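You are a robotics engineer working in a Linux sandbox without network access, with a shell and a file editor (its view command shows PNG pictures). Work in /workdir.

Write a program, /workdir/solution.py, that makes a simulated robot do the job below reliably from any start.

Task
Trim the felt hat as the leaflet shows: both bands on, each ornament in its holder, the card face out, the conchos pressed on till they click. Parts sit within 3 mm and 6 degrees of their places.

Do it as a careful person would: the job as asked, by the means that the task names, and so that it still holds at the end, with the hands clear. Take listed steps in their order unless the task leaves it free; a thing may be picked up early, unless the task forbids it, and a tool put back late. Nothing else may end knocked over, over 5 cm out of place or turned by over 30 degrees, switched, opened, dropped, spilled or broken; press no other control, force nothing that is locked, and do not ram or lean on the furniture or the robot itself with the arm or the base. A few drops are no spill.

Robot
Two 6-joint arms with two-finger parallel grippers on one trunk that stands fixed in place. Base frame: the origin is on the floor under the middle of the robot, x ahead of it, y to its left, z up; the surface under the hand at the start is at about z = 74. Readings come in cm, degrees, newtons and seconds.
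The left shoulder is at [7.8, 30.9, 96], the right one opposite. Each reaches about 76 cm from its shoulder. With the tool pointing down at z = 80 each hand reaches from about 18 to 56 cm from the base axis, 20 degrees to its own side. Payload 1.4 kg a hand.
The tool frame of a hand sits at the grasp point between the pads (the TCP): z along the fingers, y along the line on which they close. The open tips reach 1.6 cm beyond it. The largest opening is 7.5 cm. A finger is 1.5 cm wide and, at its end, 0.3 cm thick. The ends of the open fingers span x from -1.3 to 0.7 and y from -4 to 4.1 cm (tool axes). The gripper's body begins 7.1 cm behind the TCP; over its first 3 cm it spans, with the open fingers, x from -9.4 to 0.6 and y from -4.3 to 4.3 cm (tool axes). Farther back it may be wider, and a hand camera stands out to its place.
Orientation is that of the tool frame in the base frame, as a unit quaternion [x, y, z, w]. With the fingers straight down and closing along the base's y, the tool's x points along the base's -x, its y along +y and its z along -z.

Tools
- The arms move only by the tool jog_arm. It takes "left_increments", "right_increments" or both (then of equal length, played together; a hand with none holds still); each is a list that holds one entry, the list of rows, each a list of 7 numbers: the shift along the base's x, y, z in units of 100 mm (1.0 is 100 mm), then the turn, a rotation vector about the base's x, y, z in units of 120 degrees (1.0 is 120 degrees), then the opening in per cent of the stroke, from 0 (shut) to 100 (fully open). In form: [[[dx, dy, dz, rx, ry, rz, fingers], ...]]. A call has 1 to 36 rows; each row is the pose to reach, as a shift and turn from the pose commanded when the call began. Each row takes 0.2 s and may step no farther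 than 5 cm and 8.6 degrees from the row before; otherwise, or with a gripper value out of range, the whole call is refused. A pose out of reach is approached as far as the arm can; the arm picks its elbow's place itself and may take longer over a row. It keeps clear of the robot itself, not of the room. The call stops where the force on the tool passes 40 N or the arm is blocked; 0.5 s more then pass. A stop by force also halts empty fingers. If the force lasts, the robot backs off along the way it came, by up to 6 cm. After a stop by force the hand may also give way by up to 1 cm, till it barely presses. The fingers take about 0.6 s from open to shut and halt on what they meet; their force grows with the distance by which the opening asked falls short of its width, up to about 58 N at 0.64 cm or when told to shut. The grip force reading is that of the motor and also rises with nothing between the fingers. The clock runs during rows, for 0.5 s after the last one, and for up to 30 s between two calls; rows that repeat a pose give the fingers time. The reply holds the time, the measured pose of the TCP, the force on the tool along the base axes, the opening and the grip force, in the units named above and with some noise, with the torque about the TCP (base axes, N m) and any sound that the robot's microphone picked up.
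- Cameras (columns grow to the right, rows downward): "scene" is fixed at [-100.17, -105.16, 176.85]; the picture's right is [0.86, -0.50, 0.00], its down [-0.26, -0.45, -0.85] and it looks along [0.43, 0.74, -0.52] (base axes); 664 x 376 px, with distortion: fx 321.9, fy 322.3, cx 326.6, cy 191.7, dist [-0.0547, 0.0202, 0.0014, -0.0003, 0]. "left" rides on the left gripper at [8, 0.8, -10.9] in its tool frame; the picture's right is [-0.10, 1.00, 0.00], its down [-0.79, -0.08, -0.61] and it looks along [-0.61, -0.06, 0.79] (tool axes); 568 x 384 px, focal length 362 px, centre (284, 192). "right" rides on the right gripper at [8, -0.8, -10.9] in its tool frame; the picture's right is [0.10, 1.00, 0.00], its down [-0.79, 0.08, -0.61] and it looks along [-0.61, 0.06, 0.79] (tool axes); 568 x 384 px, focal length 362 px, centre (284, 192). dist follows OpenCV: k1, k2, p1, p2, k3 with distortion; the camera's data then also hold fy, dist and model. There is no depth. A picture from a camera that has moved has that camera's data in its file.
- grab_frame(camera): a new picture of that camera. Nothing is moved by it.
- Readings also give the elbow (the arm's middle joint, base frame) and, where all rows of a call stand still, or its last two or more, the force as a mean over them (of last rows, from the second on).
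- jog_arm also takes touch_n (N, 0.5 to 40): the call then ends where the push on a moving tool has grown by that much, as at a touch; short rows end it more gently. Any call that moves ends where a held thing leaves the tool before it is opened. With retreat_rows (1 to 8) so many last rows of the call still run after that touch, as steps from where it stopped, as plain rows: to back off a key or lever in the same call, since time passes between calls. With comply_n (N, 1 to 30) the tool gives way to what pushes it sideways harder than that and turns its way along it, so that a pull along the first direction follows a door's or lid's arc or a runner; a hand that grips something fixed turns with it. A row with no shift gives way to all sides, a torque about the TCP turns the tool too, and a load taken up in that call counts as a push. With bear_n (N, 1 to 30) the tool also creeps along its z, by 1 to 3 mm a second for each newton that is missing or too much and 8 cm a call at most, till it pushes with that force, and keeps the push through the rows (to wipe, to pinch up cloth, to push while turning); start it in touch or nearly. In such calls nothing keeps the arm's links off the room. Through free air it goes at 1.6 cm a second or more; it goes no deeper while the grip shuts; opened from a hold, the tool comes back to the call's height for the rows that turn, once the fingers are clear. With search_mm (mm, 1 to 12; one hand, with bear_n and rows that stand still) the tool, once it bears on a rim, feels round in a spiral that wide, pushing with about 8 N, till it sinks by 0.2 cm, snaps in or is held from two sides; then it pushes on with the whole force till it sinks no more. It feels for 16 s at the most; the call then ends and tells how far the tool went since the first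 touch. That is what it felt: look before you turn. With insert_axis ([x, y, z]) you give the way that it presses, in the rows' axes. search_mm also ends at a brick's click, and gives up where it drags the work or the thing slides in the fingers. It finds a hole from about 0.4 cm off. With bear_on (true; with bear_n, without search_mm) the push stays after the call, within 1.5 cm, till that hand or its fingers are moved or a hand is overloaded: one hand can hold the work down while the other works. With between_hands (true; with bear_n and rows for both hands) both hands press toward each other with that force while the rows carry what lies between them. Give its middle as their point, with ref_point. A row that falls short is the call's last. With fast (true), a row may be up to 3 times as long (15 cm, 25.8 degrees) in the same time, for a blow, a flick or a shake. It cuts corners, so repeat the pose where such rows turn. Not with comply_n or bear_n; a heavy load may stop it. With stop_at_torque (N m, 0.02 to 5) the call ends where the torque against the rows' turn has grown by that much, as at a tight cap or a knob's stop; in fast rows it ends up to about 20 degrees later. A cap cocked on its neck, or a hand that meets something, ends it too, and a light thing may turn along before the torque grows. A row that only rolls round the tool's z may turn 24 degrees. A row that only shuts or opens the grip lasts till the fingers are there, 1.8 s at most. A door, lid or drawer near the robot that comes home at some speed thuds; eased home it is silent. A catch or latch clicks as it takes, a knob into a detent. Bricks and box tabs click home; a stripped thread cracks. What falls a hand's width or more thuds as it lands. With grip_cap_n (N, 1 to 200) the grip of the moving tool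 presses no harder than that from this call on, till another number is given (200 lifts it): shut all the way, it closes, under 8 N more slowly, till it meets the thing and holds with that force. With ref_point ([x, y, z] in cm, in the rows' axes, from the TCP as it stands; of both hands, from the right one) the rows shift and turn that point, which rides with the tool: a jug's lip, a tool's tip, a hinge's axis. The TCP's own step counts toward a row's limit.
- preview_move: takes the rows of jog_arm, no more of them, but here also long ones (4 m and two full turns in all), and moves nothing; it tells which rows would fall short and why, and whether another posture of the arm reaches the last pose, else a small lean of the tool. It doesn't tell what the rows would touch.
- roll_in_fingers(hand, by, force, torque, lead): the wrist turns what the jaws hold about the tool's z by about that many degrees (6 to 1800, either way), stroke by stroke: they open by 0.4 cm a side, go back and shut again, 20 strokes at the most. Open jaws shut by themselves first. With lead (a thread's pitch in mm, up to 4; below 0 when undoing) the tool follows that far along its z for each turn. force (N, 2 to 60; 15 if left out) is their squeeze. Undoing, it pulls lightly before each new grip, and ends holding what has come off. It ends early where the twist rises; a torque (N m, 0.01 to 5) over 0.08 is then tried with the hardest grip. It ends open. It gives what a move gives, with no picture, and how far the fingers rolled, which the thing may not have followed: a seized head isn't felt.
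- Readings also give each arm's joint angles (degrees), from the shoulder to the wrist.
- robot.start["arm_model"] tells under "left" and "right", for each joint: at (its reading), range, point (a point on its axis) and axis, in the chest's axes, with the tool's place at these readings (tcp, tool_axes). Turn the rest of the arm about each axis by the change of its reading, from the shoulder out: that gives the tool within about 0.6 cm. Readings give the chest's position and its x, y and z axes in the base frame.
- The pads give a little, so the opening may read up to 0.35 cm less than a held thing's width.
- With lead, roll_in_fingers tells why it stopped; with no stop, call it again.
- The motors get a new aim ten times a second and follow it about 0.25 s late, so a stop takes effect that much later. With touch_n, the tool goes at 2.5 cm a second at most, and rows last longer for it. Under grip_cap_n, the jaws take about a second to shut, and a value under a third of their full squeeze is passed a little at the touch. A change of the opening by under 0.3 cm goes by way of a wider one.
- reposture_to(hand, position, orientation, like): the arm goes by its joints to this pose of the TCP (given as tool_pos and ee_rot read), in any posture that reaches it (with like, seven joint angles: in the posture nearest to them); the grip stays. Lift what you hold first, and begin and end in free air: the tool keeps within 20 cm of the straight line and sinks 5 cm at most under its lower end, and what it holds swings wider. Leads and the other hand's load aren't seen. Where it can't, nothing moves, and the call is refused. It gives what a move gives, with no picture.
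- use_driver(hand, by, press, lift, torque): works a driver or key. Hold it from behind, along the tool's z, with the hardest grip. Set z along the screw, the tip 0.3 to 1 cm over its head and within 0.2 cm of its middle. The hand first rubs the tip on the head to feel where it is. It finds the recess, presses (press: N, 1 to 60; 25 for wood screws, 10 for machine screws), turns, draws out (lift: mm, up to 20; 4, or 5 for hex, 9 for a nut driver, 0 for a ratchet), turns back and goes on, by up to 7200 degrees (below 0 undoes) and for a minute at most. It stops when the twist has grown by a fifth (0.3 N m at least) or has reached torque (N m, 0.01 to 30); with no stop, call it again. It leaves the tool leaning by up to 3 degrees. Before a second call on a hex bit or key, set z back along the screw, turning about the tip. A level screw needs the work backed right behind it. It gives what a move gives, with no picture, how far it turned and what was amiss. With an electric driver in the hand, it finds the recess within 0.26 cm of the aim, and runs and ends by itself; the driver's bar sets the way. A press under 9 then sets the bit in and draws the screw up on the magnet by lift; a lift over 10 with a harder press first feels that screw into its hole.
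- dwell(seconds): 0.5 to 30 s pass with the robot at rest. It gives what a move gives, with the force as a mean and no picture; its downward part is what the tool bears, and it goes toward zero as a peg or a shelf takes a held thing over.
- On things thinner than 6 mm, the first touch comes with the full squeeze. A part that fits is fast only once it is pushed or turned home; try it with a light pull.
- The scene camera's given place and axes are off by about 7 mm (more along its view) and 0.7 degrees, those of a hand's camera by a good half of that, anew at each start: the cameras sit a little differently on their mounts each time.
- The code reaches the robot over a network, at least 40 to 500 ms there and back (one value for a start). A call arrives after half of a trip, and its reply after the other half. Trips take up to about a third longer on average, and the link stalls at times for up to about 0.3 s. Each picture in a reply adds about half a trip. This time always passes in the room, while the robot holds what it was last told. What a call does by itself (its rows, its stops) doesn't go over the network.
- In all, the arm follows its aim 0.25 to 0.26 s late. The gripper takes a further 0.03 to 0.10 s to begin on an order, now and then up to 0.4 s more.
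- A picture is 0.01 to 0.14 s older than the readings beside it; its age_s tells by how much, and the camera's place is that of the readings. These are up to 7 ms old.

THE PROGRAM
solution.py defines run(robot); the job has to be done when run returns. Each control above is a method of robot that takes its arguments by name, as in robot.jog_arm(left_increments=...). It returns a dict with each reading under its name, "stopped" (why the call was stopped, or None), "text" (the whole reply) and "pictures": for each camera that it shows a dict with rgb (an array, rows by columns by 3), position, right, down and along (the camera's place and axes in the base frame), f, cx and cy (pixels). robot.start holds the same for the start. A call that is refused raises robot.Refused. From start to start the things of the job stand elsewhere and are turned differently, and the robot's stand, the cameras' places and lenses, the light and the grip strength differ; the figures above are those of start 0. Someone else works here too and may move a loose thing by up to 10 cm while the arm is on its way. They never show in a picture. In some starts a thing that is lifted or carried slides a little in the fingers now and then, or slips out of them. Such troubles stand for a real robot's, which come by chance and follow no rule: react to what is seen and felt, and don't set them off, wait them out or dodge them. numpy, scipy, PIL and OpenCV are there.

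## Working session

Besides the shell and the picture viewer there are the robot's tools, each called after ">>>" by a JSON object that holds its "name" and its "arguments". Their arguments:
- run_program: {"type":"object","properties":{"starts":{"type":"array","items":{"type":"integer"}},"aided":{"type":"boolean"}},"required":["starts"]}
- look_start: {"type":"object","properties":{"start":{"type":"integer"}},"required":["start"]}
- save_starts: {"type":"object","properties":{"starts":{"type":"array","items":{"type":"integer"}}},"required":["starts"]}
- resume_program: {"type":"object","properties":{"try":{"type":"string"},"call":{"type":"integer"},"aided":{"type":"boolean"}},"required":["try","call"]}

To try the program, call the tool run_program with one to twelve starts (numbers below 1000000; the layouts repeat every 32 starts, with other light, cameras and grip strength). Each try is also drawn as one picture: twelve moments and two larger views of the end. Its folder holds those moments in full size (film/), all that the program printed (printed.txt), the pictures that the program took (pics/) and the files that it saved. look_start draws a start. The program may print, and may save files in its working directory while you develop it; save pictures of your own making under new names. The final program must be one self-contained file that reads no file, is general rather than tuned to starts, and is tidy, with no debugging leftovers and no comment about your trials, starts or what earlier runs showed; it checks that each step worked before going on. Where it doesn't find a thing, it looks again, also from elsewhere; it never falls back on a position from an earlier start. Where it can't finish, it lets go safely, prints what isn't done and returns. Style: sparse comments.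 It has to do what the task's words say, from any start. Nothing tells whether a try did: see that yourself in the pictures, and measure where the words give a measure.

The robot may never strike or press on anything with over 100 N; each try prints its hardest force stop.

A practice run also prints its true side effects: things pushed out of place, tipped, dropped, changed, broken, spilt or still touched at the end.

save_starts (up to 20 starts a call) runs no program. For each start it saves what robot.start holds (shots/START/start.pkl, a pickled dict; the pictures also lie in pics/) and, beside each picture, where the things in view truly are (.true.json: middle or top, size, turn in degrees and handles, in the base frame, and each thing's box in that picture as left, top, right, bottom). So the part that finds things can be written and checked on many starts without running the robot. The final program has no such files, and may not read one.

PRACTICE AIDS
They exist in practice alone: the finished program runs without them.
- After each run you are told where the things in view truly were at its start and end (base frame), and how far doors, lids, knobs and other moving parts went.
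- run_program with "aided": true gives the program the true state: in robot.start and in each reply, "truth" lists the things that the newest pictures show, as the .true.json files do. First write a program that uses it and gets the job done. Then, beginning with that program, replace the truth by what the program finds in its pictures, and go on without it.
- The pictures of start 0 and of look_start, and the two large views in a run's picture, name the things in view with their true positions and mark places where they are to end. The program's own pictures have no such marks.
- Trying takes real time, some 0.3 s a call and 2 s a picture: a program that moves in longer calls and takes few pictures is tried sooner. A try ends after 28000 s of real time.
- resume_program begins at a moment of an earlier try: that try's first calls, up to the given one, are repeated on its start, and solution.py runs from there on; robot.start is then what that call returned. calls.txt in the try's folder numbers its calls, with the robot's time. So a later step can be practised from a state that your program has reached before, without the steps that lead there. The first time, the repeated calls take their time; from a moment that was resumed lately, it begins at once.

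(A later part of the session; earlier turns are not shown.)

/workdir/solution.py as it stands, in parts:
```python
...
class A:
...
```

View /workdir/tmp/a.png

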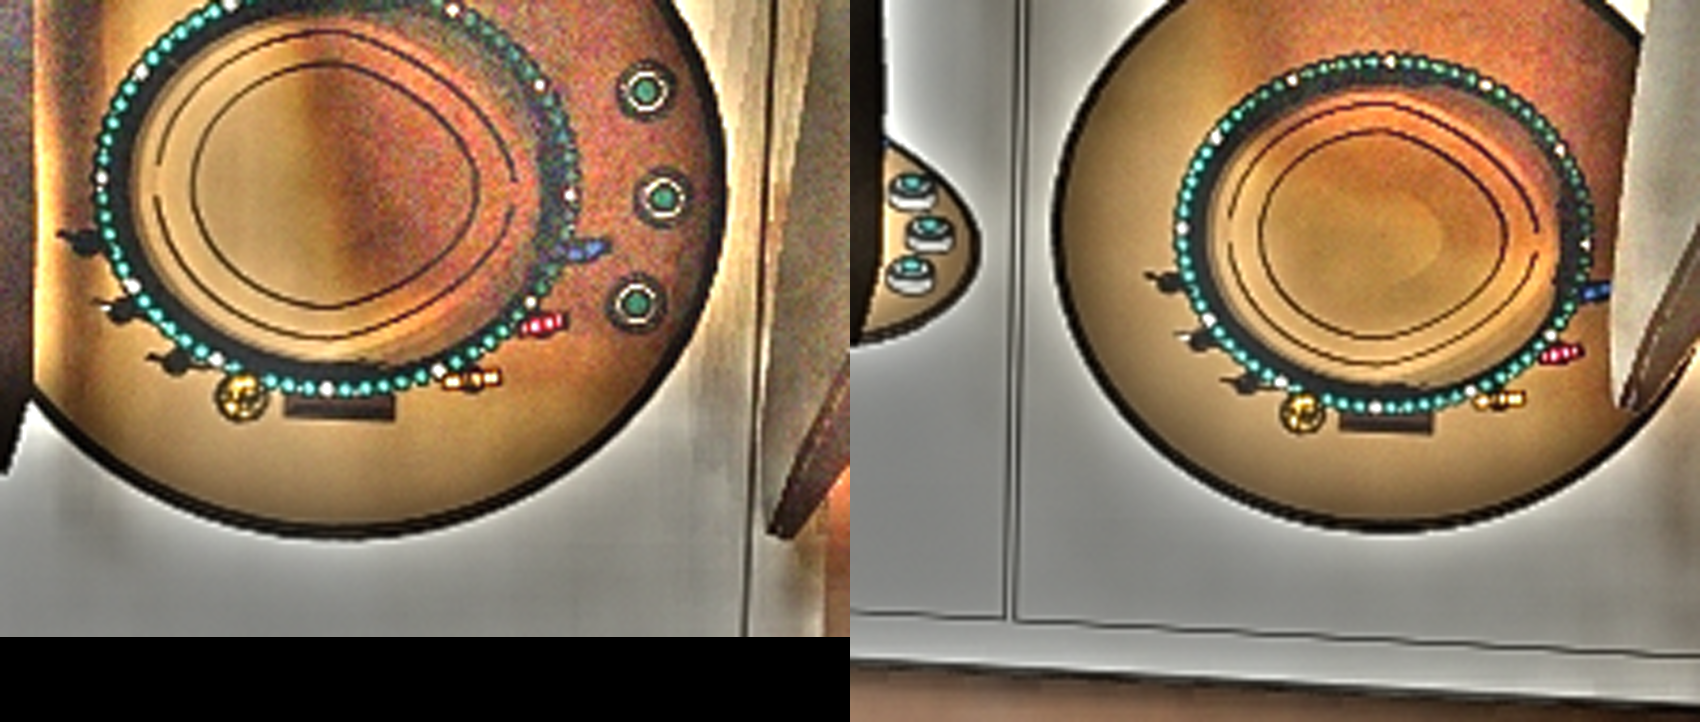

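View /workdir/runs/005_start3/film.png

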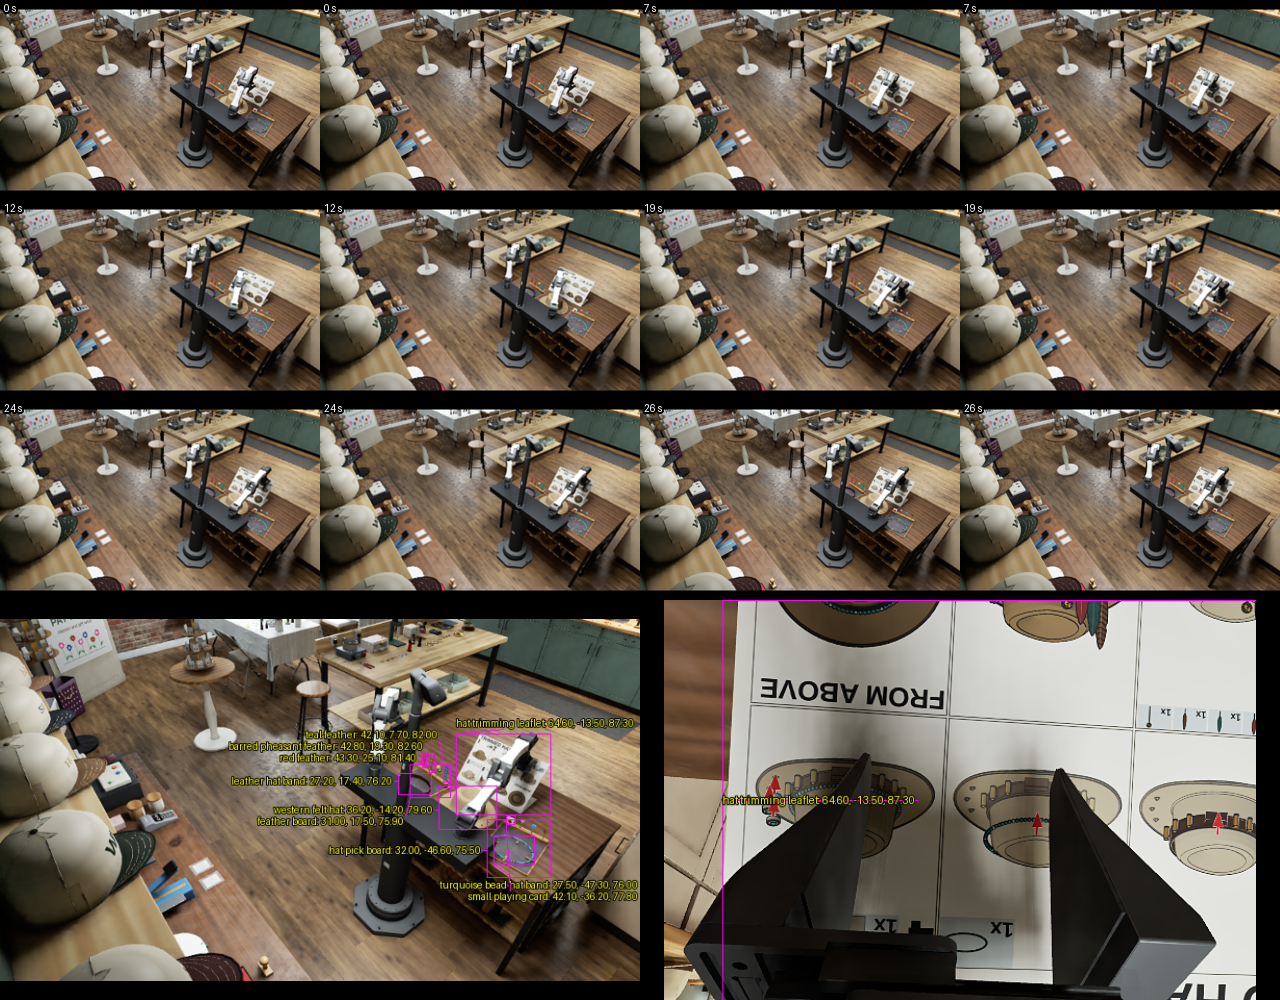

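```bash
cd /workdir; mkdir -p dev
cat > dev/k.py <<'EOF'
import numpy as np
from scipy.spatial.transform import Rotation as Rot
def rot(v): return Rot.from_rotvec(v).as_matrix()
J=[0,1,3,4,5,6]
class Kin:
    def __init__(s,m,chest=(0,0,96)):
        s.q0=np.radians(np.array(m['at'])[J]); s.pt=np.array(m['point'])[J]+chest
        a=np.array(m['axis'])[J]; s.ax=a/np.linalg.norm(a,axis=1)[:,None]
        s.lim=np.radians(np.array(m['range'])[J])
        s.T0=np.eye(4); s.T0[:3,:3]=Rot.from_matrix(np.array(m['tool_axes']).T).as_matrix(); s.T0[:3,3]=np.array(m['tcp'])+chest
    def fk(s,q,full=False):
        T=np.eye(4); P=[];A=[]
        for i in range(6):
            P.append(T[:3,:3]@s.pt[i]+T[:3,3]); A.append(T[:3,:3]@s.ax[i])
            R=rot(s.ax[i]*(q[i]-s.q0[i])); E=np.eye(4); E[:3,:3]=R; E[:3,3]=s.pt[i]-R@s.pt[i]
            T=T@E
        T=T@s.T0
        return (T,np.array(P),np.array(A)) if full else T
def pose(r,h):
    T=np.eye(4); T[:3,:3]=Rot.from_quat(r[h+'_ee_rot']).as_matrix(); T[:3,3]=r[h+'_tool_pos']; return T
def campose(p):
    T=np.eye(4); T[:3,:3]=Rot.from_matrix(np.array([p['right'],p['down'],p['along']]).T).as_matrix(); T[:3,3]=p['position']; return T
def qof(r,h): return np.radians(np.array(r[h+'_joint angles'])[J])
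def dif(A,B):
    return np.r_[A[:3,3]-B[:3,3],np.degrees(Rot.from_matrix(A[:3,:3]@B[:3,:3].T).as_rotvec())]
EOF
cat > dev/t1.py <<'EOF'
import pickle,sys; sys.path.insert(0,'dev')
from k import *
np.set_printoptions(precision=2,suppress=True,linewidth=200)
st=pickle.load(open('shots/3/start.pkl','rb'))
L=pickle.load(open('runs/004_start3/log.pkl','rb'))
for r,g in L:
    h=list(g['pictures'])[0]; K=Kin(st['arm_model'][h])
    C=campose(g['pictures'][h]); T=pose(r,h)
    X=np.linalg.inv(T)@C
    print(h,dif(K.fk(qof(r,h)),T),X[:3,3],np.degrees(Rot.from_matrix(X[:3,:3]).as_rotvec()),g['pictures'][h]['f'],len(g['truth']))
print(L[9][1]['truth']); print(L[9][0].keys()); print({k:v for k,v in L[9][1]['pictures']['right'].items() if k!='rgb'})
import glob
for s in range(0,12):
    try: st=pickle.load(open(f'shots/{s}/start.pkl','rb'))
    except: continue
    for h in ('left','right'):
        p=st['pictures'][h]; X=np.linalg.inv(pose(st,h))@campose(p)
        print(s,h,X[:3,3],np.degrees(Rot.from_matrix(X[:3,:3]).as_rotvec()),{k:v for k,v in p.items() if k in('f','cx','cy','dist','fy')},p['rgb'].shape,st['chest position'],st['arm_model'][h]['point'][0])
EOF
python3 dev/t1.py
```

```text
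right [-0.   -0.03 -0.   -0.04  0.    0.07] [  7.99  -0.75 -10.93] [-30.59 -27.83  81.09] 361.8 12
right [-0.01  0.03 -0.03  0.02  0.08  0.03] [  8.01  -0.75 -10.99] [-30.54 -27.65  81.14] 361.8 13
right [ 0.02 -0.02  0.01 -0.03 -0.04 -0.06] [  8.08  -0.75 -11.13] [-29.99 -27.81  81.21] 361.8 12
right [-0.02  0.01  0.06  0.   -0.02  0.06] [  8.02  -0.74 -10.98] [-30.44 -27.66  81.19] 361.8 12
right [-0.    0.04 -0.02 -0.03  0.04  0.07] [  8.    -0.73 -10.95] [-30.55 -27.75  81.13] 361.8 13
right [ 0.   -0.01 -0.   -0.02 -0.06 -0.02] [  8.02  -0.74 -10.95] [-30.66 -27.77  81.08] 361.8 13
right [-0.04 -0.    0.01 -0.04 -0.04  0.02] [  8.05  -0.75 -10.97] [-30.67 -27.78  81.09] 361.8 13
right [-0.01  0.03 -0.05  0.01 -0.02  0.06] [  8.04  -0.77 -10.94] [-30.68 -27.69  81.14] 361.8 13
right [-0.01 -0.01  0.04  0.01 -0.   -0.03] [  8.02  -0.74 -10.96] [-30.49 -27.69  81.15] 361.8 16
right [-0.01 -0.01 -0.   -0.04 -0.02 -0.12] [  8.02  -0.71 -10.95] [-30.57 -27.83  81.14] 361.8 16
right [ 0.    0.02  0.03  0.04 -0.06 -0.03] [  8.02  -0.73 -10.99] [-30.66 -27.7   81.12] 361.8 14
right [-0.04 -0.    0.01 -0.03 -0.04 -0.02] [  8.01  -0.73 -10.92] [-30.7  -27.84  81.06] 361.8 15
left [-0.01  0.    0.    0.06  0.03 -0.02] [  7.96   0.79 -10.89] [-28.53 -31.39  91.76] 361.8 15
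left [-0.02  0.01  0.01 -0.12  0.02  0.05] [  7.97   0.81 -10.88] [-28.45 -31.42  91.67] 361.8 15
left [ 0.01  0.01 -0.    0.06  0.13 -0.02] [  7.98   0.82 -10.89] [-28.42 -31.28  91.83] 361.8 15
[{'name': 'western felt hat', 'centre': [36.2, -14.2, 79.6], 'size': [32.2, 29.4, 11.2], 'yaw': -90.0, 'tilt': 0, 'foot_top_z': [74.0, 85.2]}, {'name': 'leather hat band', 'centre': [27.2, 17.4, 76.2], 'size': [22.1, 18.6, 2.8], 'yaw': -95.0, 'tilt': 0, 'foot_top_z': [74.8, 77.6]}, {'name': 'turquoise bead hat band', 'centre': [27.5, -47.3, 76.0], 'size': [20.6, 17.9, 0.8], 'yaw': -81.0, 'tilt': 0, 'foot_top_z': [75.6, 76.4]}, {'name': 'barred pheasant feather', 'centre': [42.8, 19.3, 82.6], 'size': [2.5, 0.4, 15.6], 'yaw': -95.0, 'tilt': 2, 'foot_top_z': [74.8, 90.4]}, {'name': 'teal feather', 'centre': [42.1, 7.7, 82.0], 'size': [2.5, 0.4, 14.3], 'yaw': -95.0, 'tilt': 1, 'foot_top_z': [74.8, 89.1]}, {'name': 'red feather', 'centre': [43.3, 25.1, 81.4], 'size': [2.5, 0.4, 13.2], 'yaw': -95.0, 'tilt': 2, 'foot_top_z': [74.8, 88.0]}, {'name': 'dried button flower', 'centre': [42.4, 13.5, 80.3], 'size': [2.1, 2.1, 11.0], 'yaw': -95.0, 'tilt': 1, 'foot_top_z': [74.8, 85.9]}, {'name': 'star hat pick', 'centre': [45.1, -53.2, 78.7], 'size': [2.4, 0.6, 7.8], 'yaw': -81.0, 'tilt': 3, 'foot_top_z': [74.7, 82.7]}, {'name': 'heart hat pick', 'centre': [43.3, -41.7, 78.5], 'size': [2.1, 0.6, 7.4], 'yaw': -81.0, 'tilt': 4, 'foot_top_z': [74.7, 82.2]}, {'name': 'daisy hat pick', 'centre': [44.2, -47.4, 78.6], 'size': [2.2, 0.6, 7.7], 'yaw': -81.0, 'tilt': 4, 'foot_top_z': [74.7, 82.6]}, {'name': 'small playing card', 'centre': [42.1, -36.2, 77.8], 'size': [3.8, 0.1, 6.0], 'yaw': -81.0, 'tilt': 2, 'foot_top_z': [74.8, 80.8]}, {'name': 'silver concho', 'centre': [53.3, 19.1, 74.5], 'size': [2.4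, 2.4, 1.0], 'yaw': 161.0, 'tilt': 0, 'foot_top_z': [74.0, 75.0]}, {'name': 'silver concho', 'centre': [49.7, 8.8, 74.5], 'size': [2.4, 2.4, 1.0], 'yaw': 60.0, 'tilt': 0, 'foot_top_z': [74.0, 75.0]}, {'name': 'hat pick board', 'centre': [32.0, -46.6, 75.5], 'size': [25.0, 30.0, 3.0], 'yaw': -81.0, 'tilt': 0, 'foot_top_z': [74.0, 77.0]}, {'name': 'hat trimming leaflet', 'centre': [64.5, -13.6, 87.3], 'size': [42.0, 19.3, 26.5], 'yaw': -87.0, 'tilt': 0, 'foot_top_z': [74.0, 100.5]}, {'name': 'feather board', 'centre': [31.0, 17.5, 75.9], 'size': [25.0, 30.0, 3.8], 'yaw': -95.0, 'tilt': 0, 'foot_top_z': [74.0, 77.8]}]
dict_keys(['stopped', 'text', 'time', 'left_tool_pos', 'left_ee_rot', 'left_wrist_force', 'left_mean force', 'left_wrist_torque', 'left_grip_width', 'left_gripper_force', 'left_joint angles', 'left_elbow', 'right_tool_pos', 'right_ee_rot', 'right_wrist_force', 'right_mean force', 'right_wrist_torque', 'right_grip_width', 'right_gripper_force', 'right_joint angles', 'right_elbow', "right joints allow a turn about the tool's z of", 'chest position', 'chest axes', 'truth', 'pictures'])
{'position': array([ 28.11, -30.43, 110.5 ]), 'right': array([-0.1 ,  0.99,  0.  ]), 'down': array([0.8 , 0.08, 0.6 ]), 'along': array([ 0.6 ,  0.06, -0.8 ]), 'f': 361.8, 'cx': 284.0, 'cy': 192.0, 'age_s': 0.027}
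0 left [  8.     0.72 -10.89] [-28.47 -31.41  91.83] {'f': 361.8, 'cx': 284.0, 'cy': 192.0} (384, 568, 3) [-0.0, -0.01, 96.0] [6.0, 30.0, -4.09]
0 right [  7.95  -0.76 -10.98] [-30.66 -27.85  81.24] {'f': 361.8, 'cx': 284.0, 'cy': 192.0} (384, 568, 3) [-0.0, -0.01, 96.0] [6.0, -30.0, -4.09]
1 left [  7.96   0.77 -10.91] [-28.44 -31.29  91.73] {'f': 361.8, 'cx': 284.0, 'cy': 192.0} (384, 568, 3) [-0.02, 0.0, 95.98] [6.0, 30.0, -4.09]
1 right [  7.99  -0.77 -10.95] [-30.72 -27.59  81.17] {'f': 361.8, 'cx': 284.0, 'cy': 192.0} (384, 568, 3) [-0.02, 0.0, 95.98] [6.0, -30.0, -4.09]
2 left [  8.     0.76 -10.88] [-28.57 -31.41  91.86] {'f': 361.8, 'cx': 284.0, 'cy': 192.0} (384, 568, 3) [-0.0, 0.02, 96.0] [6.0, 30.0, -4.09]
2 right [  7.95  -0.8  -10.95] [-30.63 -27.71  81.17] {'f': 361.8, 'cx': 284.0, 'cy': 192.0} (384, 568, 3) [-0.0, 0.02, 96.0] [6.0, -30.0, -4.09]
3 left [  7.99   0.79 -10.87] [-28.48 -31.44  91.71] {'f': 361.8, 'cx': 284.0, 'cy': 192.0} (384, 568, 3) [0.0, 0.01, 96.0] [6.0, 30.0, -4.09]
3 right [  8.01  -0.7  -10.93] [-30.46 -27.77  81.15] {'f': 361.8, 'cx': 284.0, 'cy': 192.0} (384, 568, 3) [0.0, 0.01, 96.0] [6.0, -30.0, -4.09]
4 left [  8.03   0.75 -10.89] [-28.51 -31.27  91.68] {'f': 361.8, 'cx': 284.0, 'cy': 192.0} (384, 568, 3) [0.02, 0.03, 96.0] [6.0, 30.0, -4.09]
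4 right [  7.96  -0.79 -10.96] [-30.6  -27.76  81.07] {'f': 361.8, 'cx': 284.0, 'cy': 192.0} (384, 568, 3) [0.02, 0.03, 96.0] [6.0, -30.0, -4.09]
6 left [  7.96   0.79 -10.88] [-28.36 -31.32  91.69] {'f': 361.8, 'cx': 284.0, 'cy': 192.0} (384, 568, 3) [-0.01, -0.0, 95.99] [6.0, 30.0, -4.09]
6 right [  8.12  -0.75 -10.89] [-30.6  -27.71  81.09] {'f': 361.8, 'cx': 284.0, 'cy': 192.0} (384, 568, 3) [-0.01, -0.0, 95.99] [6.0, -30.0, -4.09]
7 left [  8.08   0.73 -10.87] [-28.49 -31.31  91.74] {'f': 361.8, 'cx': 284.0, 'cy': 192.0} (384, 568, 3) [-0.01, 0.01, 96.01] [6.0, 30.0, -4.09]
7 right [  8.04  -0.85 -10.96] [-30.49 -27.73  81.1 ] {'f': 361.8, 'cx': 284.0, 'cy': 192.0} (384, 568, 3) [-0.01, 0.01, 96.01] [6.0, -30.0, -4.09]
8 left [  8.01   0.83 -10.88] [-28.44 -31.42  91.64] {'f': 361.8, 'cx': 284.0, 'cy': 192.0} (384, 568, 3) [0.0, 0.0, 96.01] [6.0, 30.0, -4.09]
8 right [  8.09  -0.76 -10.94] [-30.69 -27.86  81.12] {'f': 361.8, 'cx': 284.0, 'cy': 192.0} (384, 568, 3) [0.0, 0.0, 96.01] [6.0, -30.0, -4.09]
9 left [  8.04   0.72 -10.89] [-28.42 -31.33  91.85] {'f': 361.8, 'cx': 284.0, 'cy': 192.0} (384, 568, 3) [-0.0, -0.0, 95.99] [6.0, 30.0, -4.09]
9 right [  8.    -0.83 -10.91] [-30.63 -27.77  81.19] {'f': 361.8, 'cx': 284.0, 'cy': 192.0} (384, 568, 3) [-0.0, -0.0, 95.99] [6.0, -30.0, -4.09]
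10 left [  8.03   0.83 -10.87] [-28.37 -31.46  91.65] {'f': 361.8, 'cx': 284.0, 'cy': 192.0} (384, 568, 3) [0.02, 0.01, 96.0] [6.0, 30.0, -4.09]
10 right [  8.05  -0.79 -10.96] [-30.44 -27.73  81.17] {'f': 361.8, 'cx': 284.0, 'cy': 192.0} (384, 568, 3) [0.02, 0.01, 96.0] [6.0, -30.0, -4.09]
11 left [  8.03   0.84 -10.86] [-28.47 -31.29  91.74] {'f': 361.8, 'cx': 284.0, 'cy': 192.0} (384, 568, 3) [-0.01, -0.0, 96.02] [6.0, 30.0, -4.09]
11 right [  8.07  -0.78 -11.  ] [-30.64 -27.67  81.18] {'f': 361.8, 'cx': 284.0, 'cy': 192.0} (384, 568, 3) [-0.01, -0.0, 96.02] [6.0, -30.0, -4.09]
```

```bash
cd /workdir; cat > dev/t2.py <<'EOF'
import pickle,sys,json; sys.path.insert(0,'dev')
from k import *
from scipy.optimize import least_squares
np.set_printoptions(precision=2,suppress=True,linewidth=200)
for t in json.load(open('shots/2/pics/000_right.true.json'))['things']: print(t)
out={}
for s in list(range(32))+[37]:
    try: st=pickle.load(open(f'shots/{s}/start.pkl','rb'))
    except: continue
    for h in ('left','right'):
        p=st['pictures'][h]; C=campose(p)
        th=[t for t in json.load(open(f'shots/{s}/pics/000_{h}.true.json'))['things'] if 'box' in t]
        cs=np.array([[a,b,c] for a in(-.5,.5) for b in(-.5,.5) for c in(-.5,.5)])
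        def res(x):
            R=rot(np.radians(x[3:]))@C[:3,:3]; c=C[:3,3]+x[:3]; r=[]
            for t in th:
                if t['tilt']>0: continue
                P=(cs*t['size'])@rot([0,0,np.radians(t['yaw'])]).T+t['centre']
                Q=(P-c)@R; u=Q[:,:2]/Q[:,2:]*p['f']+[p['cx'],p['cy']]
                b=np.r_[u.min(0),u.max(0)]
                for k in range(4):
                    if 0<t['box'][k]<[568,384][k%2]-1: r.append(b[k]-t['box'][k])
            return np.r_[r,x[:3]/1.0,x[3:]/4]
        o=least_squares(res,np.zeros(6),loss='soft_l1')
        print(s,h,len(o.fun)-6,o.x,np.abs(o.fun[:-6]).mean().round(2))
EOF
python3 dev/t2.py
```

```text
{'name': 'western felt hat', 'centre': [42.5, -9.0, 79.6], 'size': [32.2, 29.4, 11.2], 'yaw': -90.0, 'tilt': 0, 'foot_top_z': [74.0, 85.2], 'box': [427, 86, 568, 288]}
{'name': 'leather hat band', 'centre': [33.8, 21.5, 76.2], 'size': [22.1, 18.6, 2.8], 'yaw': -92.0, 'tilt': 0, 'foot_top_z': [74.8, 77.6]}
{'name': 'turquoise bead hat band', 'centre': [31.8, -40.7, 76.0], 'size': [20.6, 17.9, 0.8], 'yaw': -94.0, 'tilt': 0, 'foot_top_z': [75.6, 76.4], 'box': [225, 0, 434, 166]}
{'name': 'barred pheasant feather', 'centre': [49.3, 24.2, 82.6], 'size': [2.5, 0.4, 15.6], 'yaw': -92.0, 'tilt': 2, 'foot_top_z': [74.8, 90.4]}
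{'name': 'teal feather', 'centre': [49.2, 12.6, 82.0], 'size': [2.5, 0.4, 14.3], 'yaw': -92.0, 'tilt': 1, 'foot_top_z': [74.8, 89.1]}
{'name': 'red feather', 'centre': [49.5, 30.0, 81.4], 'size': [2.5, 0.4, 13.2], 'yaw': -92.0, 'tilt': 2, 'foot_top_z': [74.8, 88.0]}
{'name': 'dried button flower', 'centre': [49.1, 18.4, 80.3], 'size': [2.1, 2.1, 11.0], 'yaw': -92.0, 'tilt': 1, 'foot_top_z': [74.8, 85.9]}
{'name': 'star hat pick', 'centre': [47.7, -50.2, 78.7], 'size': [2.4, 0.6, 7.8], 'yaw': -93.0, 'tilt': 4, 'foot_top_z': [74.7, 82.7], 'box': [216, 207, 237, 246]}
{'name': 'heart hat pick', 'centre': [48.5, -38.7, 78.5], 'size': [2.1, 0.6, 7.4], 'yaw': -94.0, 'tilt': 4, 'foot_top_z': [74.7, 82.2], 'box': [317, 218, 335, 254]}
{'name': 'daisy hat pick', 'centre': [48.1, -44.4, 78.6], 'size': [2.2, 0.6, 7.7], 'yaw': -93.0, 'tilt': 4, 'foot_top_z': [74.7, 82.6], 'box': [268, 212, 286, 250]}
{'name': 'small playing card', 'centre': [48.5, -33.0, 77.8], 'size': [3.8, 0.1, 6.0], 'yaw': -94.0, 'tilt': 2, 'foot_top_z': [74.8, 80.8], 'box': [351, 222, 365, 245]}
{'name': 'silver concho', 'centre': [41.4, 43.2, 74.5], 'size': [2.4, 2.4, 1.0], 'yaw': 119.0, 'tilt': 0, 'foot_top_z': [74.0, 75.0]}
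{'name': 'silver concho', 'centre': [46.2, 26.2, 75.3], 'size': [2.4, 2.4, 1.0], 'yaw': -156.0, 'tilt': 0, 'foot_top_z': [74.8, 75.8]}
{'name': 'silver concho', 'centre': [50.6, 43.9, 74.5], 'size': [2.4, 2.4, 1.0], 'yaw': -151.0, 'tilt': 0, 'foot_top_z': [74.0, 75.0]}
{'name': 'hat pick board', 'centre': [36.3, -41.0, 75.5], 'size': [25.0, 30.0, 3.0], 'yaw': -94.0, 'tilt': 0, 'foot_top_z': [74.0, 77.0], 'box': [200, 0, 491, 230]}
{'name': 'feather board', 'centre': [37.5, 21.8, 75.9], 'size': [25.0, 30.0, 3.8], 'yaw': -92.0, 'tilt': 0, 'foot_top_z': [74.0, 77.8]}
0 left 10 [ 0.03 -1.42 14.31  8.14  4.61  1.48] 5.33
0 right 16 [-18.49   3.78   9.44  -4.48 -13.13  -1.33] 26.89
1 left 9 [-5.24  2.42  0.14 -2.49 -6.58  3.63] 19.42
1 right 15 [-0.81  9.4  17.37 -9.34  6.1  -0.33] 19.34
2 left 21 [-3.    2.09 -2.8  -3.38 -4.12 -0.71] 15.21
2 right 9 [-3.89  0.27  1.96  1.47 -3.29 -4.44] 10.46
3 left 15 [-0.33  5.29 -0.46 -2.01 -2.66 -0.81] 15.87
3 right 20 [ -1.8   15.15  16.86 -16.12   7.54  -7.3 ] 19.8
4 left 8 [-2.83  1.41 -0.29 -2.33 -6.16  2.7 ] 4.79
4 right 9 [-1.38 -0.41  4.4   2.28  1.23 -1.71] 12.73
6 left 4 [ 0.78 -0.47 -0.13 -0.1   2.41  3.06] 1.25
6 right 20 [ -4.74  13.99  14.78 -16.4    4.56  -6.1 ] 16.78
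7 left 12 [-1.87 -1.78  0.33  2.9  -0.58  5.01] 5.71
7 right 9 [-1.6  -0.23  5.27  2.62  1.51 -4.71] 11.57
8 left 17 [ 4.59  6.9   6.21 -8.47  6.62 -2.68] 6.96
8 right 9 [-3.59 -0.38  4.34  1.89 -0.94 -4.67] 7.92
9 left 8 [  0.41   1.18 -15.97  -6.33 -14.93   1.98] 2.23
9 right 9 [-2.48 -0.24  5.28  1.84  0.89 -2.49] 8.98
10 left 12 [ 0.19 -1.73  1.87  0.81  0.36  4.12] 4.77
10 right 8 [  1.08  -0.48   6.51   1.     0.35 -11.35] 1.64
11 left 17 [-0.74  4.83  0.14 -2.01 -0.22 -3.2 ] 4.13
11 right 8 [  0.43  -1.96   8.41   3.14   4.87 -14.99] 2.15
12 left 9 [-5.71  3.4   0.04 -3.24 -1.75  2.75] 23.16
12 right 11 [-3.1  -0.04  2.51  0.97 -1.   -1.68] 8.65
13 left 19 [ 2.14  7.48  2.27 -7.4   6.34 -3.54] 9.94
13 right 14 [-3.46  1.37  0.74  0.74 -2.66 -0.33] 9.32
14 left 9 [1.15 0.08 8.99 2.48 7.05 4.48] 6.83
14 right 19 [-20.29   5.73   0.45  -5.86 -20.38  -7.66] 27.58
15 left 9 [-2.34 -0.49  2.36  1.31 -1.63 -0.98] 3.84
15 right 12 [ 4.11 -1.75 10.36  3.39  6.56  4.01] 18.26
16 left 16 [ 0.46  3.99  2.29 -4.43  3.72 -1.64] 19.99
16 right 9 [-1.73 -1.07  4.67  3.22  1.23 -4.65] 12.86
17 left 9 [0.21 1.25 2.68 0.4  0.03 4.99] 26.76
17 right 20 [-18.45  15.05   6.12 -17.77 -10.6   -7.07] 27.63
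18 left 17 [ 1.42  0.24  7.11 -0.56  7.97 -0.46] 6.15
18 right 10 [-2.87 -0.14  2.    5.08 -1.7  -4.2 ] 6.87
19 left 19 [  1.83  11.52   4.27 -17.15   1.93  -1.2 ] 7.47
19 right 9 [-3.43 -0.95  2.53  1.87  0.92 -4.28] 8.61
20 left 14 [0.45 0.54 5.03 0.46 3.13 2.55] 4.61
20 right 17 [ 0.32  1.98  7.55 -3.38  3.51 -0.91] 17.52
21 left 13 [-2.26  0.58 -0.75 -1.31  0.2   0.07] 22.65
21 right 11 [-2.71 -2.81  1.35  3.63 -2.35 -2.49] 10.3
22 left 9 [-2.13  2.04  0.2  -1.44  0.3   2.25] 25.39
22 right 11 [-2.31  0.35  1.24  1.08 -1.56 -4.9 ] 7.93
23 left 17 [-0.24  5.39  7.43 -7.89  4.01 -2.03] 7.57
23 right 9 [-2.38 -0.54  3.33  1.47 -0.19 -2.6 ] 6.93
24 left 5 [-1.04 11.4  -0.15 -3.44 -3.95 -1.88] 2.65
24 right 11 [-4.49  1.3   0.25  3.12 -4.03 -6.62] 4.97
25 left 9 [-2.63  4.26 -0.23 -2.3  -3.47  2.13] 29.48
25 right 17 [-13.74  -2.48  -3.21  -0.71 -17.     4.46] 25.73
26 left 17 [-1.76 -0.2  -0.11 -3.08 -1.01  0.65] 15.08
26 right 11 [-3.7  -0.03  2.24  1.63 -3.68 -4.36] 6.81
27 left 4 [  6.35  -0.04  -1.33   5.55 -11.11  -6.25] 0.38
27 right 20 [ 5.64  0.32  8.82 -2.52  8.84  1.02] 16.76
28 left 16 [  9.    10.96   7.02 -16.67  12.3    1.59] 5.76
28 right 9 [-2.32 -1.8   5.19  2.1  -0.85 -4.62] 7.96
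29 left 16 [ 9.7   2.35 11.77 -4.19 16.15  1.6 ] 4.3
29 right 8 [-1.29 -2.68  5.61  1.97  1.18 -5.93] 20.8
30 left 17 [ -2.4    7.76   5.18 -11.87   0.56   2.26] 4.68
30 right 9 [-3.06 -0.11  4.57  2.35 -1.95 -2.88] 8.18
31 left 12 [ 0.01 -6.33 10.78  5.51  4.76 10.82] 6.88
31 right 16 [29.49 -7.07  1.26 12.47 39.03  0.51] 28.66
37 left 12 [-0.48  1.78  0.51 -0.46  0.24 -1.06] 4.75
37 right 9 [-0.42 -1.33  4.46  1.48  3.43 -1.68] 13.81
```

```bash
cd /workdir; cat > dev/t3.py <<'EOF'
import pickle,sys; sys.path.insert(0,'dev')
from k import *
np.set_printoptions(precision=3,suppress=True,linewidth=200)
acc={}
for s in list(range(32)):
    try: st=pickle.load(open(f'shots/{s}/start.pkl','rb'))
    except: continue
    for h in ('left','right'):
        K=Kin(st['arm_model'][h])
        T,P,A=K.fk(np.radians([0,0,90,90,90,0]),True)
        X=np.linalg.inv(pose(st,h))@campose(st['pictures'][h])
        acc.setdefault(h,[]).append(np.r_[T[:3].T.ravel(),P.ravel(),A.ravel(),X[:3].T.ravel()])
for h in acc:
    a=np.array(acc[h]); print(h); print(a.mean(0).reshape(-1,3)); print(a.std(0).max())
EOF
python3 dev/t3.py
```

```text
left
[[ -1.      0.     -0.   ]
 [  0.      1.      0.   ]
 [  0.      0.     -1.   ]
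 [ 28.1    29.999 104.368]
 [  6.     30.     91.91 ]
 [  8.     29.997  96.   ]
 [  8.     29.998 122.399]
 [ 32.5    29.996 128.4  ]
 [ 36.45   29.998 121.   ]
 [ 32.5    30.    117.47 ]
 [  0.      0.     -1.   ]
 [  0.      1.      0.   ]
 [  0.      1.     -0.   ]
 [  0.      1.      0.   ]
 [  1.     -0.      0.   ]
 [ -0.     -0.      1.   ]
 [ -0.097   0.995   0.   ]
 [ -0.787  -0.077  -0.612]
 [ -0.609  -0.06    0.791]
 [  8.002   0.788 -10.871]]
0.0499671528480641
right
[[ -1.     -0.     -0.   ]
 [ -0.      1.     -0.   ]
 [  0.     -0.     -1.   ]
 [ 28.099 -30.    104.371]
 [  6.    -30.     91.91 ]
 [  8.001 -29.997  96.   ]
 [  8.    -29.998 122.399]
 [ 32.498 -29.998 128.4  ]
 [ 36.45  -29.999 121.   ]
 [ 32.5   -30.    117.471]
 [  0.      0.      1.   ]
 [  0.      1.      0.   ]
 [  0.      1.      0.   ]
 [  0.      1.     -0.   ]
 [ -1.     -0.     -0.   ]
 [  0.     -0.     -1.   ]
 [  0.097   0.995  -0.   ]
 [ -0.787   0.076  -0.612]
 [ -0.61    0.059   0.791]
 [  8.025  -0.779 -10.956]]
0.05791530476550679
```

```bash
cd /workdir; cat > dev/lib0.py <<'EOF'
import numpy as np, pickle, cv2, time
from scipy.spatial.transform import Rotation as Rot
np.set_printoptions(precision=2,suppress=True,linewidth=200)
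DOWN=np.diag([-1.,1,-1])
def rx(d): return Rot.from_euler('x',d,degrees=True).as_matrix()
def ry(d): return Rot.from_euler('y',d,degrees=True).as_matrix()
def rz(d): return Rot.from_euler('z',d,degrees=True).as_matrix()
def frame(R,p):
    T=np.eye(4); T[:3,:3]=R; T[:3,3]=p; return T
def tool(p,yaw=0,pitch=0,roll=0): return frame(rz(yaw)@ry(-pitch)@rx(roll)@DOWN,p)
BASE={'left':np.array([6,30,96.]),'right':np.array([6,-30,96.])}
UP,FORE,BEND,WR,OX,OZ=26.4,np.hypot(24.5,6),np.degrees(np.arctan2(6,24.5)),7.4,4.4,16.63
LO=np.array([-140,-88,2,-88,-88,-118]); HI=np.array([140,118,175,88,88,118])
def fk(h,a):
    R1=rz(a[0]); p=BASE[h]+R1@([2,0,0]+ry(a[1])@[0,0,UP]+ry(a[1]+a[2]-BEND)@[0,0,FORE]+ry(a[1]+a[2]+a[3])@[0,0,WR])
    R=R1@ry(a[1]+a[2]+a[3]-180)@rx(a[4])@rz(a[5])@DOWN
    return frame(R,p+R@[OX,0,OZ])
def ik(h,T,m=0):
    R=T[:3,:3]; W=T[:3,3]-R@[OX,0,OZ]-BASE[h]; a1=np.degrees(np.arctan2(W[1],W[0]))
    p,a5,a6=Rot.from_matrix(rz(-a1)@R@DOWN).as_euler('YXZ',degrees=True)
    v=rz(-a1)@W-[2,0,0]-ry(p+180)@[0,0,WR]; d=np.hypot(v[0],v[2])
    c=(d*d-UP*UP-FORE*FORE)/(2*UP*FORE)
    if abs(c)>1: return None
    e=np.arccos(c); a2=np.degrees(np.arctan2(v[0],v[2])-np.arctan2(FORE*np.sin(e),UP+FORE*np.cos(e))); a3=np.degrees(e)+BEND
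    a=np.array([a1,a2,a3,p+180-a2-a3,a5,a6])
    return a if (a>LO+m).all() and (a<HI-m).all() and np.degrees(e)>4*m else None
def pose(r,h): return frame(Rot.from_quat(r[h+'_ee_rot']).as_matrix(),r[h+'_tool_pos'])
def joints(r,h):
    q=r[h+'_joint angles']; s=1 if h=='left' else -1
    return np.array([-s*q[0],q[1],q[3],q[4],s*(q[5]-90),s*q[6]])
def dif(A,B): return np.r_[A[:3,3]-B[:3,3],np.degrees(Rot.from_matrix(A[:3,:3]@B[:3,:3].T).as_rotvec())]
class Rig:
    def __init__(s,robot):
        s.r=robot; s.last=robot.start; s.log=[]; s.g={'left':100,'right':100}
        s.cmd={h:pose(robot.start,h) for h in BASE}; s.truth={}
        s.note(robot.start)
    def note(s,r):
        for t in r.get('truth',[]): s.truth[t['name']]=t
    def play(s,h,Ts,g=None,hold=2,**kw):
        if g is not None: s.g[h]=g
        Ts=list(Ts)+[Ts[-1]]*hold
        while Ts:
            part,Ts=Ts[:36],Ts[36:]
            rows=[list(dif(T,s.cmd[h])/[10,10,10,120,120,120])+[s.g[h]] for T in part]
            t=time.time()
            s.last=s.r.jog_arm(**{h+'_increments':[rows]},**kw); s.cmd[h]=part[-1]
            s.log.append(dict(kind='move',h=h,cmd=part[-1],path=part,r=s.last,dt=time.time()-t))
            if s.last['stopped'] or 'short' in s.last['text']:
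                print('STOP',s.last['text']); s.cmd[h]=pose(s.last,h); break
    def jgo(s,h,T,g=None,**kw):
        a0=ik(h,s.cmd[h]); a1=ik(h,T,1)
        if a0 is None: a0=joints(s.last,h)
        if a1 is None: print('no ik',h,T[:3,3]); return False
        d=dif(T,s.cmd[h]); n=int(max(1,np.linalg.norm(d[:3])/3,np.linalg.norm(d[3:])/6,np.abs(a1-a0).max()/6))+1
        s.play(h,[fk(h,a0+(a1-a0)*k/n) for k in range(1,n+1)],g,**kw); return True
    def go(s,h,T,g=None,step=3,**kw):
        if ik(h,T,1) is None: print('no ik',h,T[:3,3]); return False
        T0=s.cmd[h]; d=dif(T,T0); n=int(max(np.linalg.norm(d[:3])/step,np.linalg.norm(d[3:])/(2.3*step)))+1
        s.play(h,[frame(Rot.from_rotvec(d[3:]*k/n,degrees=True).as_matrix()@T0[:3,:3],T0[:3,3]+d[:3]*k/n) for k in range(1,n+1)],g,**kw); return True
    def shot(s,h,tag=''):
        t=time.time(); g=s.r.grab_frame(camera=h); s.note(g)
        s.log.append(dict(kind='shot',h=h,r=s.last,g=g,tag=tag,dt=time.time()-t)); return g['pictures'][h]
    def save(s): pickle.dump((s.r.start,s.log),open('log.pkl','wb'))
EOF
cat > dev/e1.py <<'EOF'
def run(robot):
    a=Rig(robot); tr=a.truth; t0=time.time()
    hat=np.array(tr['western felt hat']['centre']); lb=np.array(tr['leather hat band']['centre']); bb=np.array(tr['turquoise bead hat band']['centre'])
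    def view(h,p,yaw=0,pitch=0,roll=0,tag=''):
        if a.go(h,tool(p,yaw,pitch,roll)): a.shot(h,tag)
    x,y,_=lb
    for p,yaw,pi,ro in [((x-6,y,98),0,0,0),((x-8,y,98),0,-15,0),((x-6,y-6,96),35,0,0),((x,y-8,96),75,0,0),((x-6,y+6,96),-35,0,0),((x,y+8,96),-75,0,0),
        ((x+4,y,97),0,20,0),((x+4,y,97),0,20,20),((x+4,y-10,97),-25,20,-15),((x+8,y-18,97),-40,25,0),((x,y-20,97),-60,10,0),((x-4,y-15,95),-20,0,0),((x-8,y,90),0,0,0),((x-12,y,84),0,-10,0),((x-8,y+2,83),-60,0,0),((x-8,y-2,83),60,0,0)]:
        view('left',p,yaw,pi,ro)
    a.go('left',tool((x-6,y,96))); a.go('left',tool((25,38,98)))
    x,y,_=bb
    for p,yaw,pi,ro in [((x-6,y,98),0,0,0),((x-6,y+6,94),-35,0,0),((x,y+8,92),-75,0,0),((x-6,y-6,94),35,0,0),((x,y-8,92),75,0,0),((x+6,y,92),0,20,20),((x+10,y,86),0,25,0),((x+4,y+8,92),20,10,-15)]:
        view('right',p,yaw,pi,ro)
    x,y,_=hat
    for p,yaw,pi,ro in [((x-4,y-14,96),50,0,0),((x,y-12,94),90,0,0),((x-10,y-6,98),20,0,0),((x-10,y,98),0,0,0),((x-2,y,98),0,25,0),((x-8,y+4,94),-30,0,0),((x-13,y-4,88),0,10,0),((x-6,y-16,88),60,10,0),((x-2,y-17,82),90,10,0)]:
        view('right',p,yaw,pi,ro)
    a.go('right',tool((x-6,y-18,92),60,0,0))
    a.go('right',tool((x-11.5,y,90)))
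    for g in (50,20,0):
        a.go('right',a.cmd['right'],g,hold=4); a.shot('right','grip')
    a.go('right',tool((x-13,y,80),180-90),0)
    a.shot('right')
    a.go('right',tool((x-13,y,74),90),touch_n=6,step=0.5,hold=0); print('touch',a.last['text'])
    a.shot('right')
    T=a.cmd['right'].copy(); T[2,3]-=0.6; a.go('right',T); print('press',a.last['text'])
    T=T.copy(); T[0,3]-=4; T[1,3]-=1; a.go('right',T,step=0.5); a.shot('right'); print(tr['western felt hat'],a.last['text'])
    T=T.copy(); T[0,3]-=3; T[1,3]-=1; a.go('right',T,step=0.5); a.shot('right'); print(tr['western felt hat'])
    T=T.copy(); T[2,3]+=14; a.go('right',T); a.shot('right'); print(tr['western felt hat'])
    a.save(); print('real',time.time()-t0)
EOF
cat dev/lib0.py dev/e1.py > solution.py; python3 - <<'EOF'
import sys,pickle; sys.path.insert(0,'/workdir/dev')
from lib0 import *
st=pickle.load(open('/workdir/shots/3/start.pkl','rb'))
for r,g in pickle.load(open('/workdir/runs/004_start3/log.pkl','rb')):
    h=list(g['pictures'])[0]
    print(dif(fk(h,joints(r,h)),pose(r,h)), ik(h,pose(r,h))-joints(r,h))
EOF
```

```text
[ 0.   -0.03 -0.01 -0.03  0.01  0.06] [ 0.04  0.03 -0.06  0.03 -0.03 -0.11]
[-0.01  0.02 -0.03  0.02  0.08  0.02] [-0.02 -0.09  0.11 -0.11 -0.03  0.01]
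[ 0.02 -0.03  0.01 -0.02 -0.04 -0.07] [ 0.02 -0.12  0.24 -0.1   0.05  0.02]
[-0.02  0.    0.06  0.01 -0.02  0.05] [-0.   -0.24  0.63 -0.36 -0.03 -0.04]
[ 0.    0.03 -0.03 -0.03  0.04  0.07] [-0.04 -0.06  0.05 -0.03 -0.   -0.03]
[ 0.01 -0.02 -0.01 -0.02 -0.06 -0.03] [ 0.01  0.05 -0.1   0.12  0.04  0.  ]
[-0.04 -0.01  0.01 -0.03 -0.04  0.02] [ 0.    0.13 -0.2   0.11  0.01 -0.03]
[-0.01  0.03 -0.05  0.01 -0.02  0.06] [-0.02  0.07 -0.22  0.16 -0.04 -0.02]
[-0.01 -0.02  0.04  0.01  0.   -0.03] [ 0.03  0.01  0.07 -0.08 -0.01  0.  ]
[-0.01 -0.01 -0.01 -0.04 -0.01 -0.13] [ 0.02  0.03 -0.05  0.04  0.04  0.12]
[ 0.    0.01  0.02  0.04 -0.05 -0.04] [ 0.02  0.04  0.01 -0.04 -0.07  0.03]
[-0.04 -0.01  0.   -0.02 -0.03 -0.03] [ 0.05  0.08 -0.13  0.08 -0.01 -0.01]
[-0.02  0.01 -0.    0.07  0.03 -0.03] [ 0.03 -0.01 -0.   -0.05 -0.05 -0.  ]
[-0.03  0.01  0.01 -0.12  0.02  0.05] [-0.08  0.13 -0.09  0.    0.11  0.03]
[-0.    0.01 -0.    0.06  0.13 -0.02] [-0.03 -0.1   0.12 -0.15  0.03  0.05]
```

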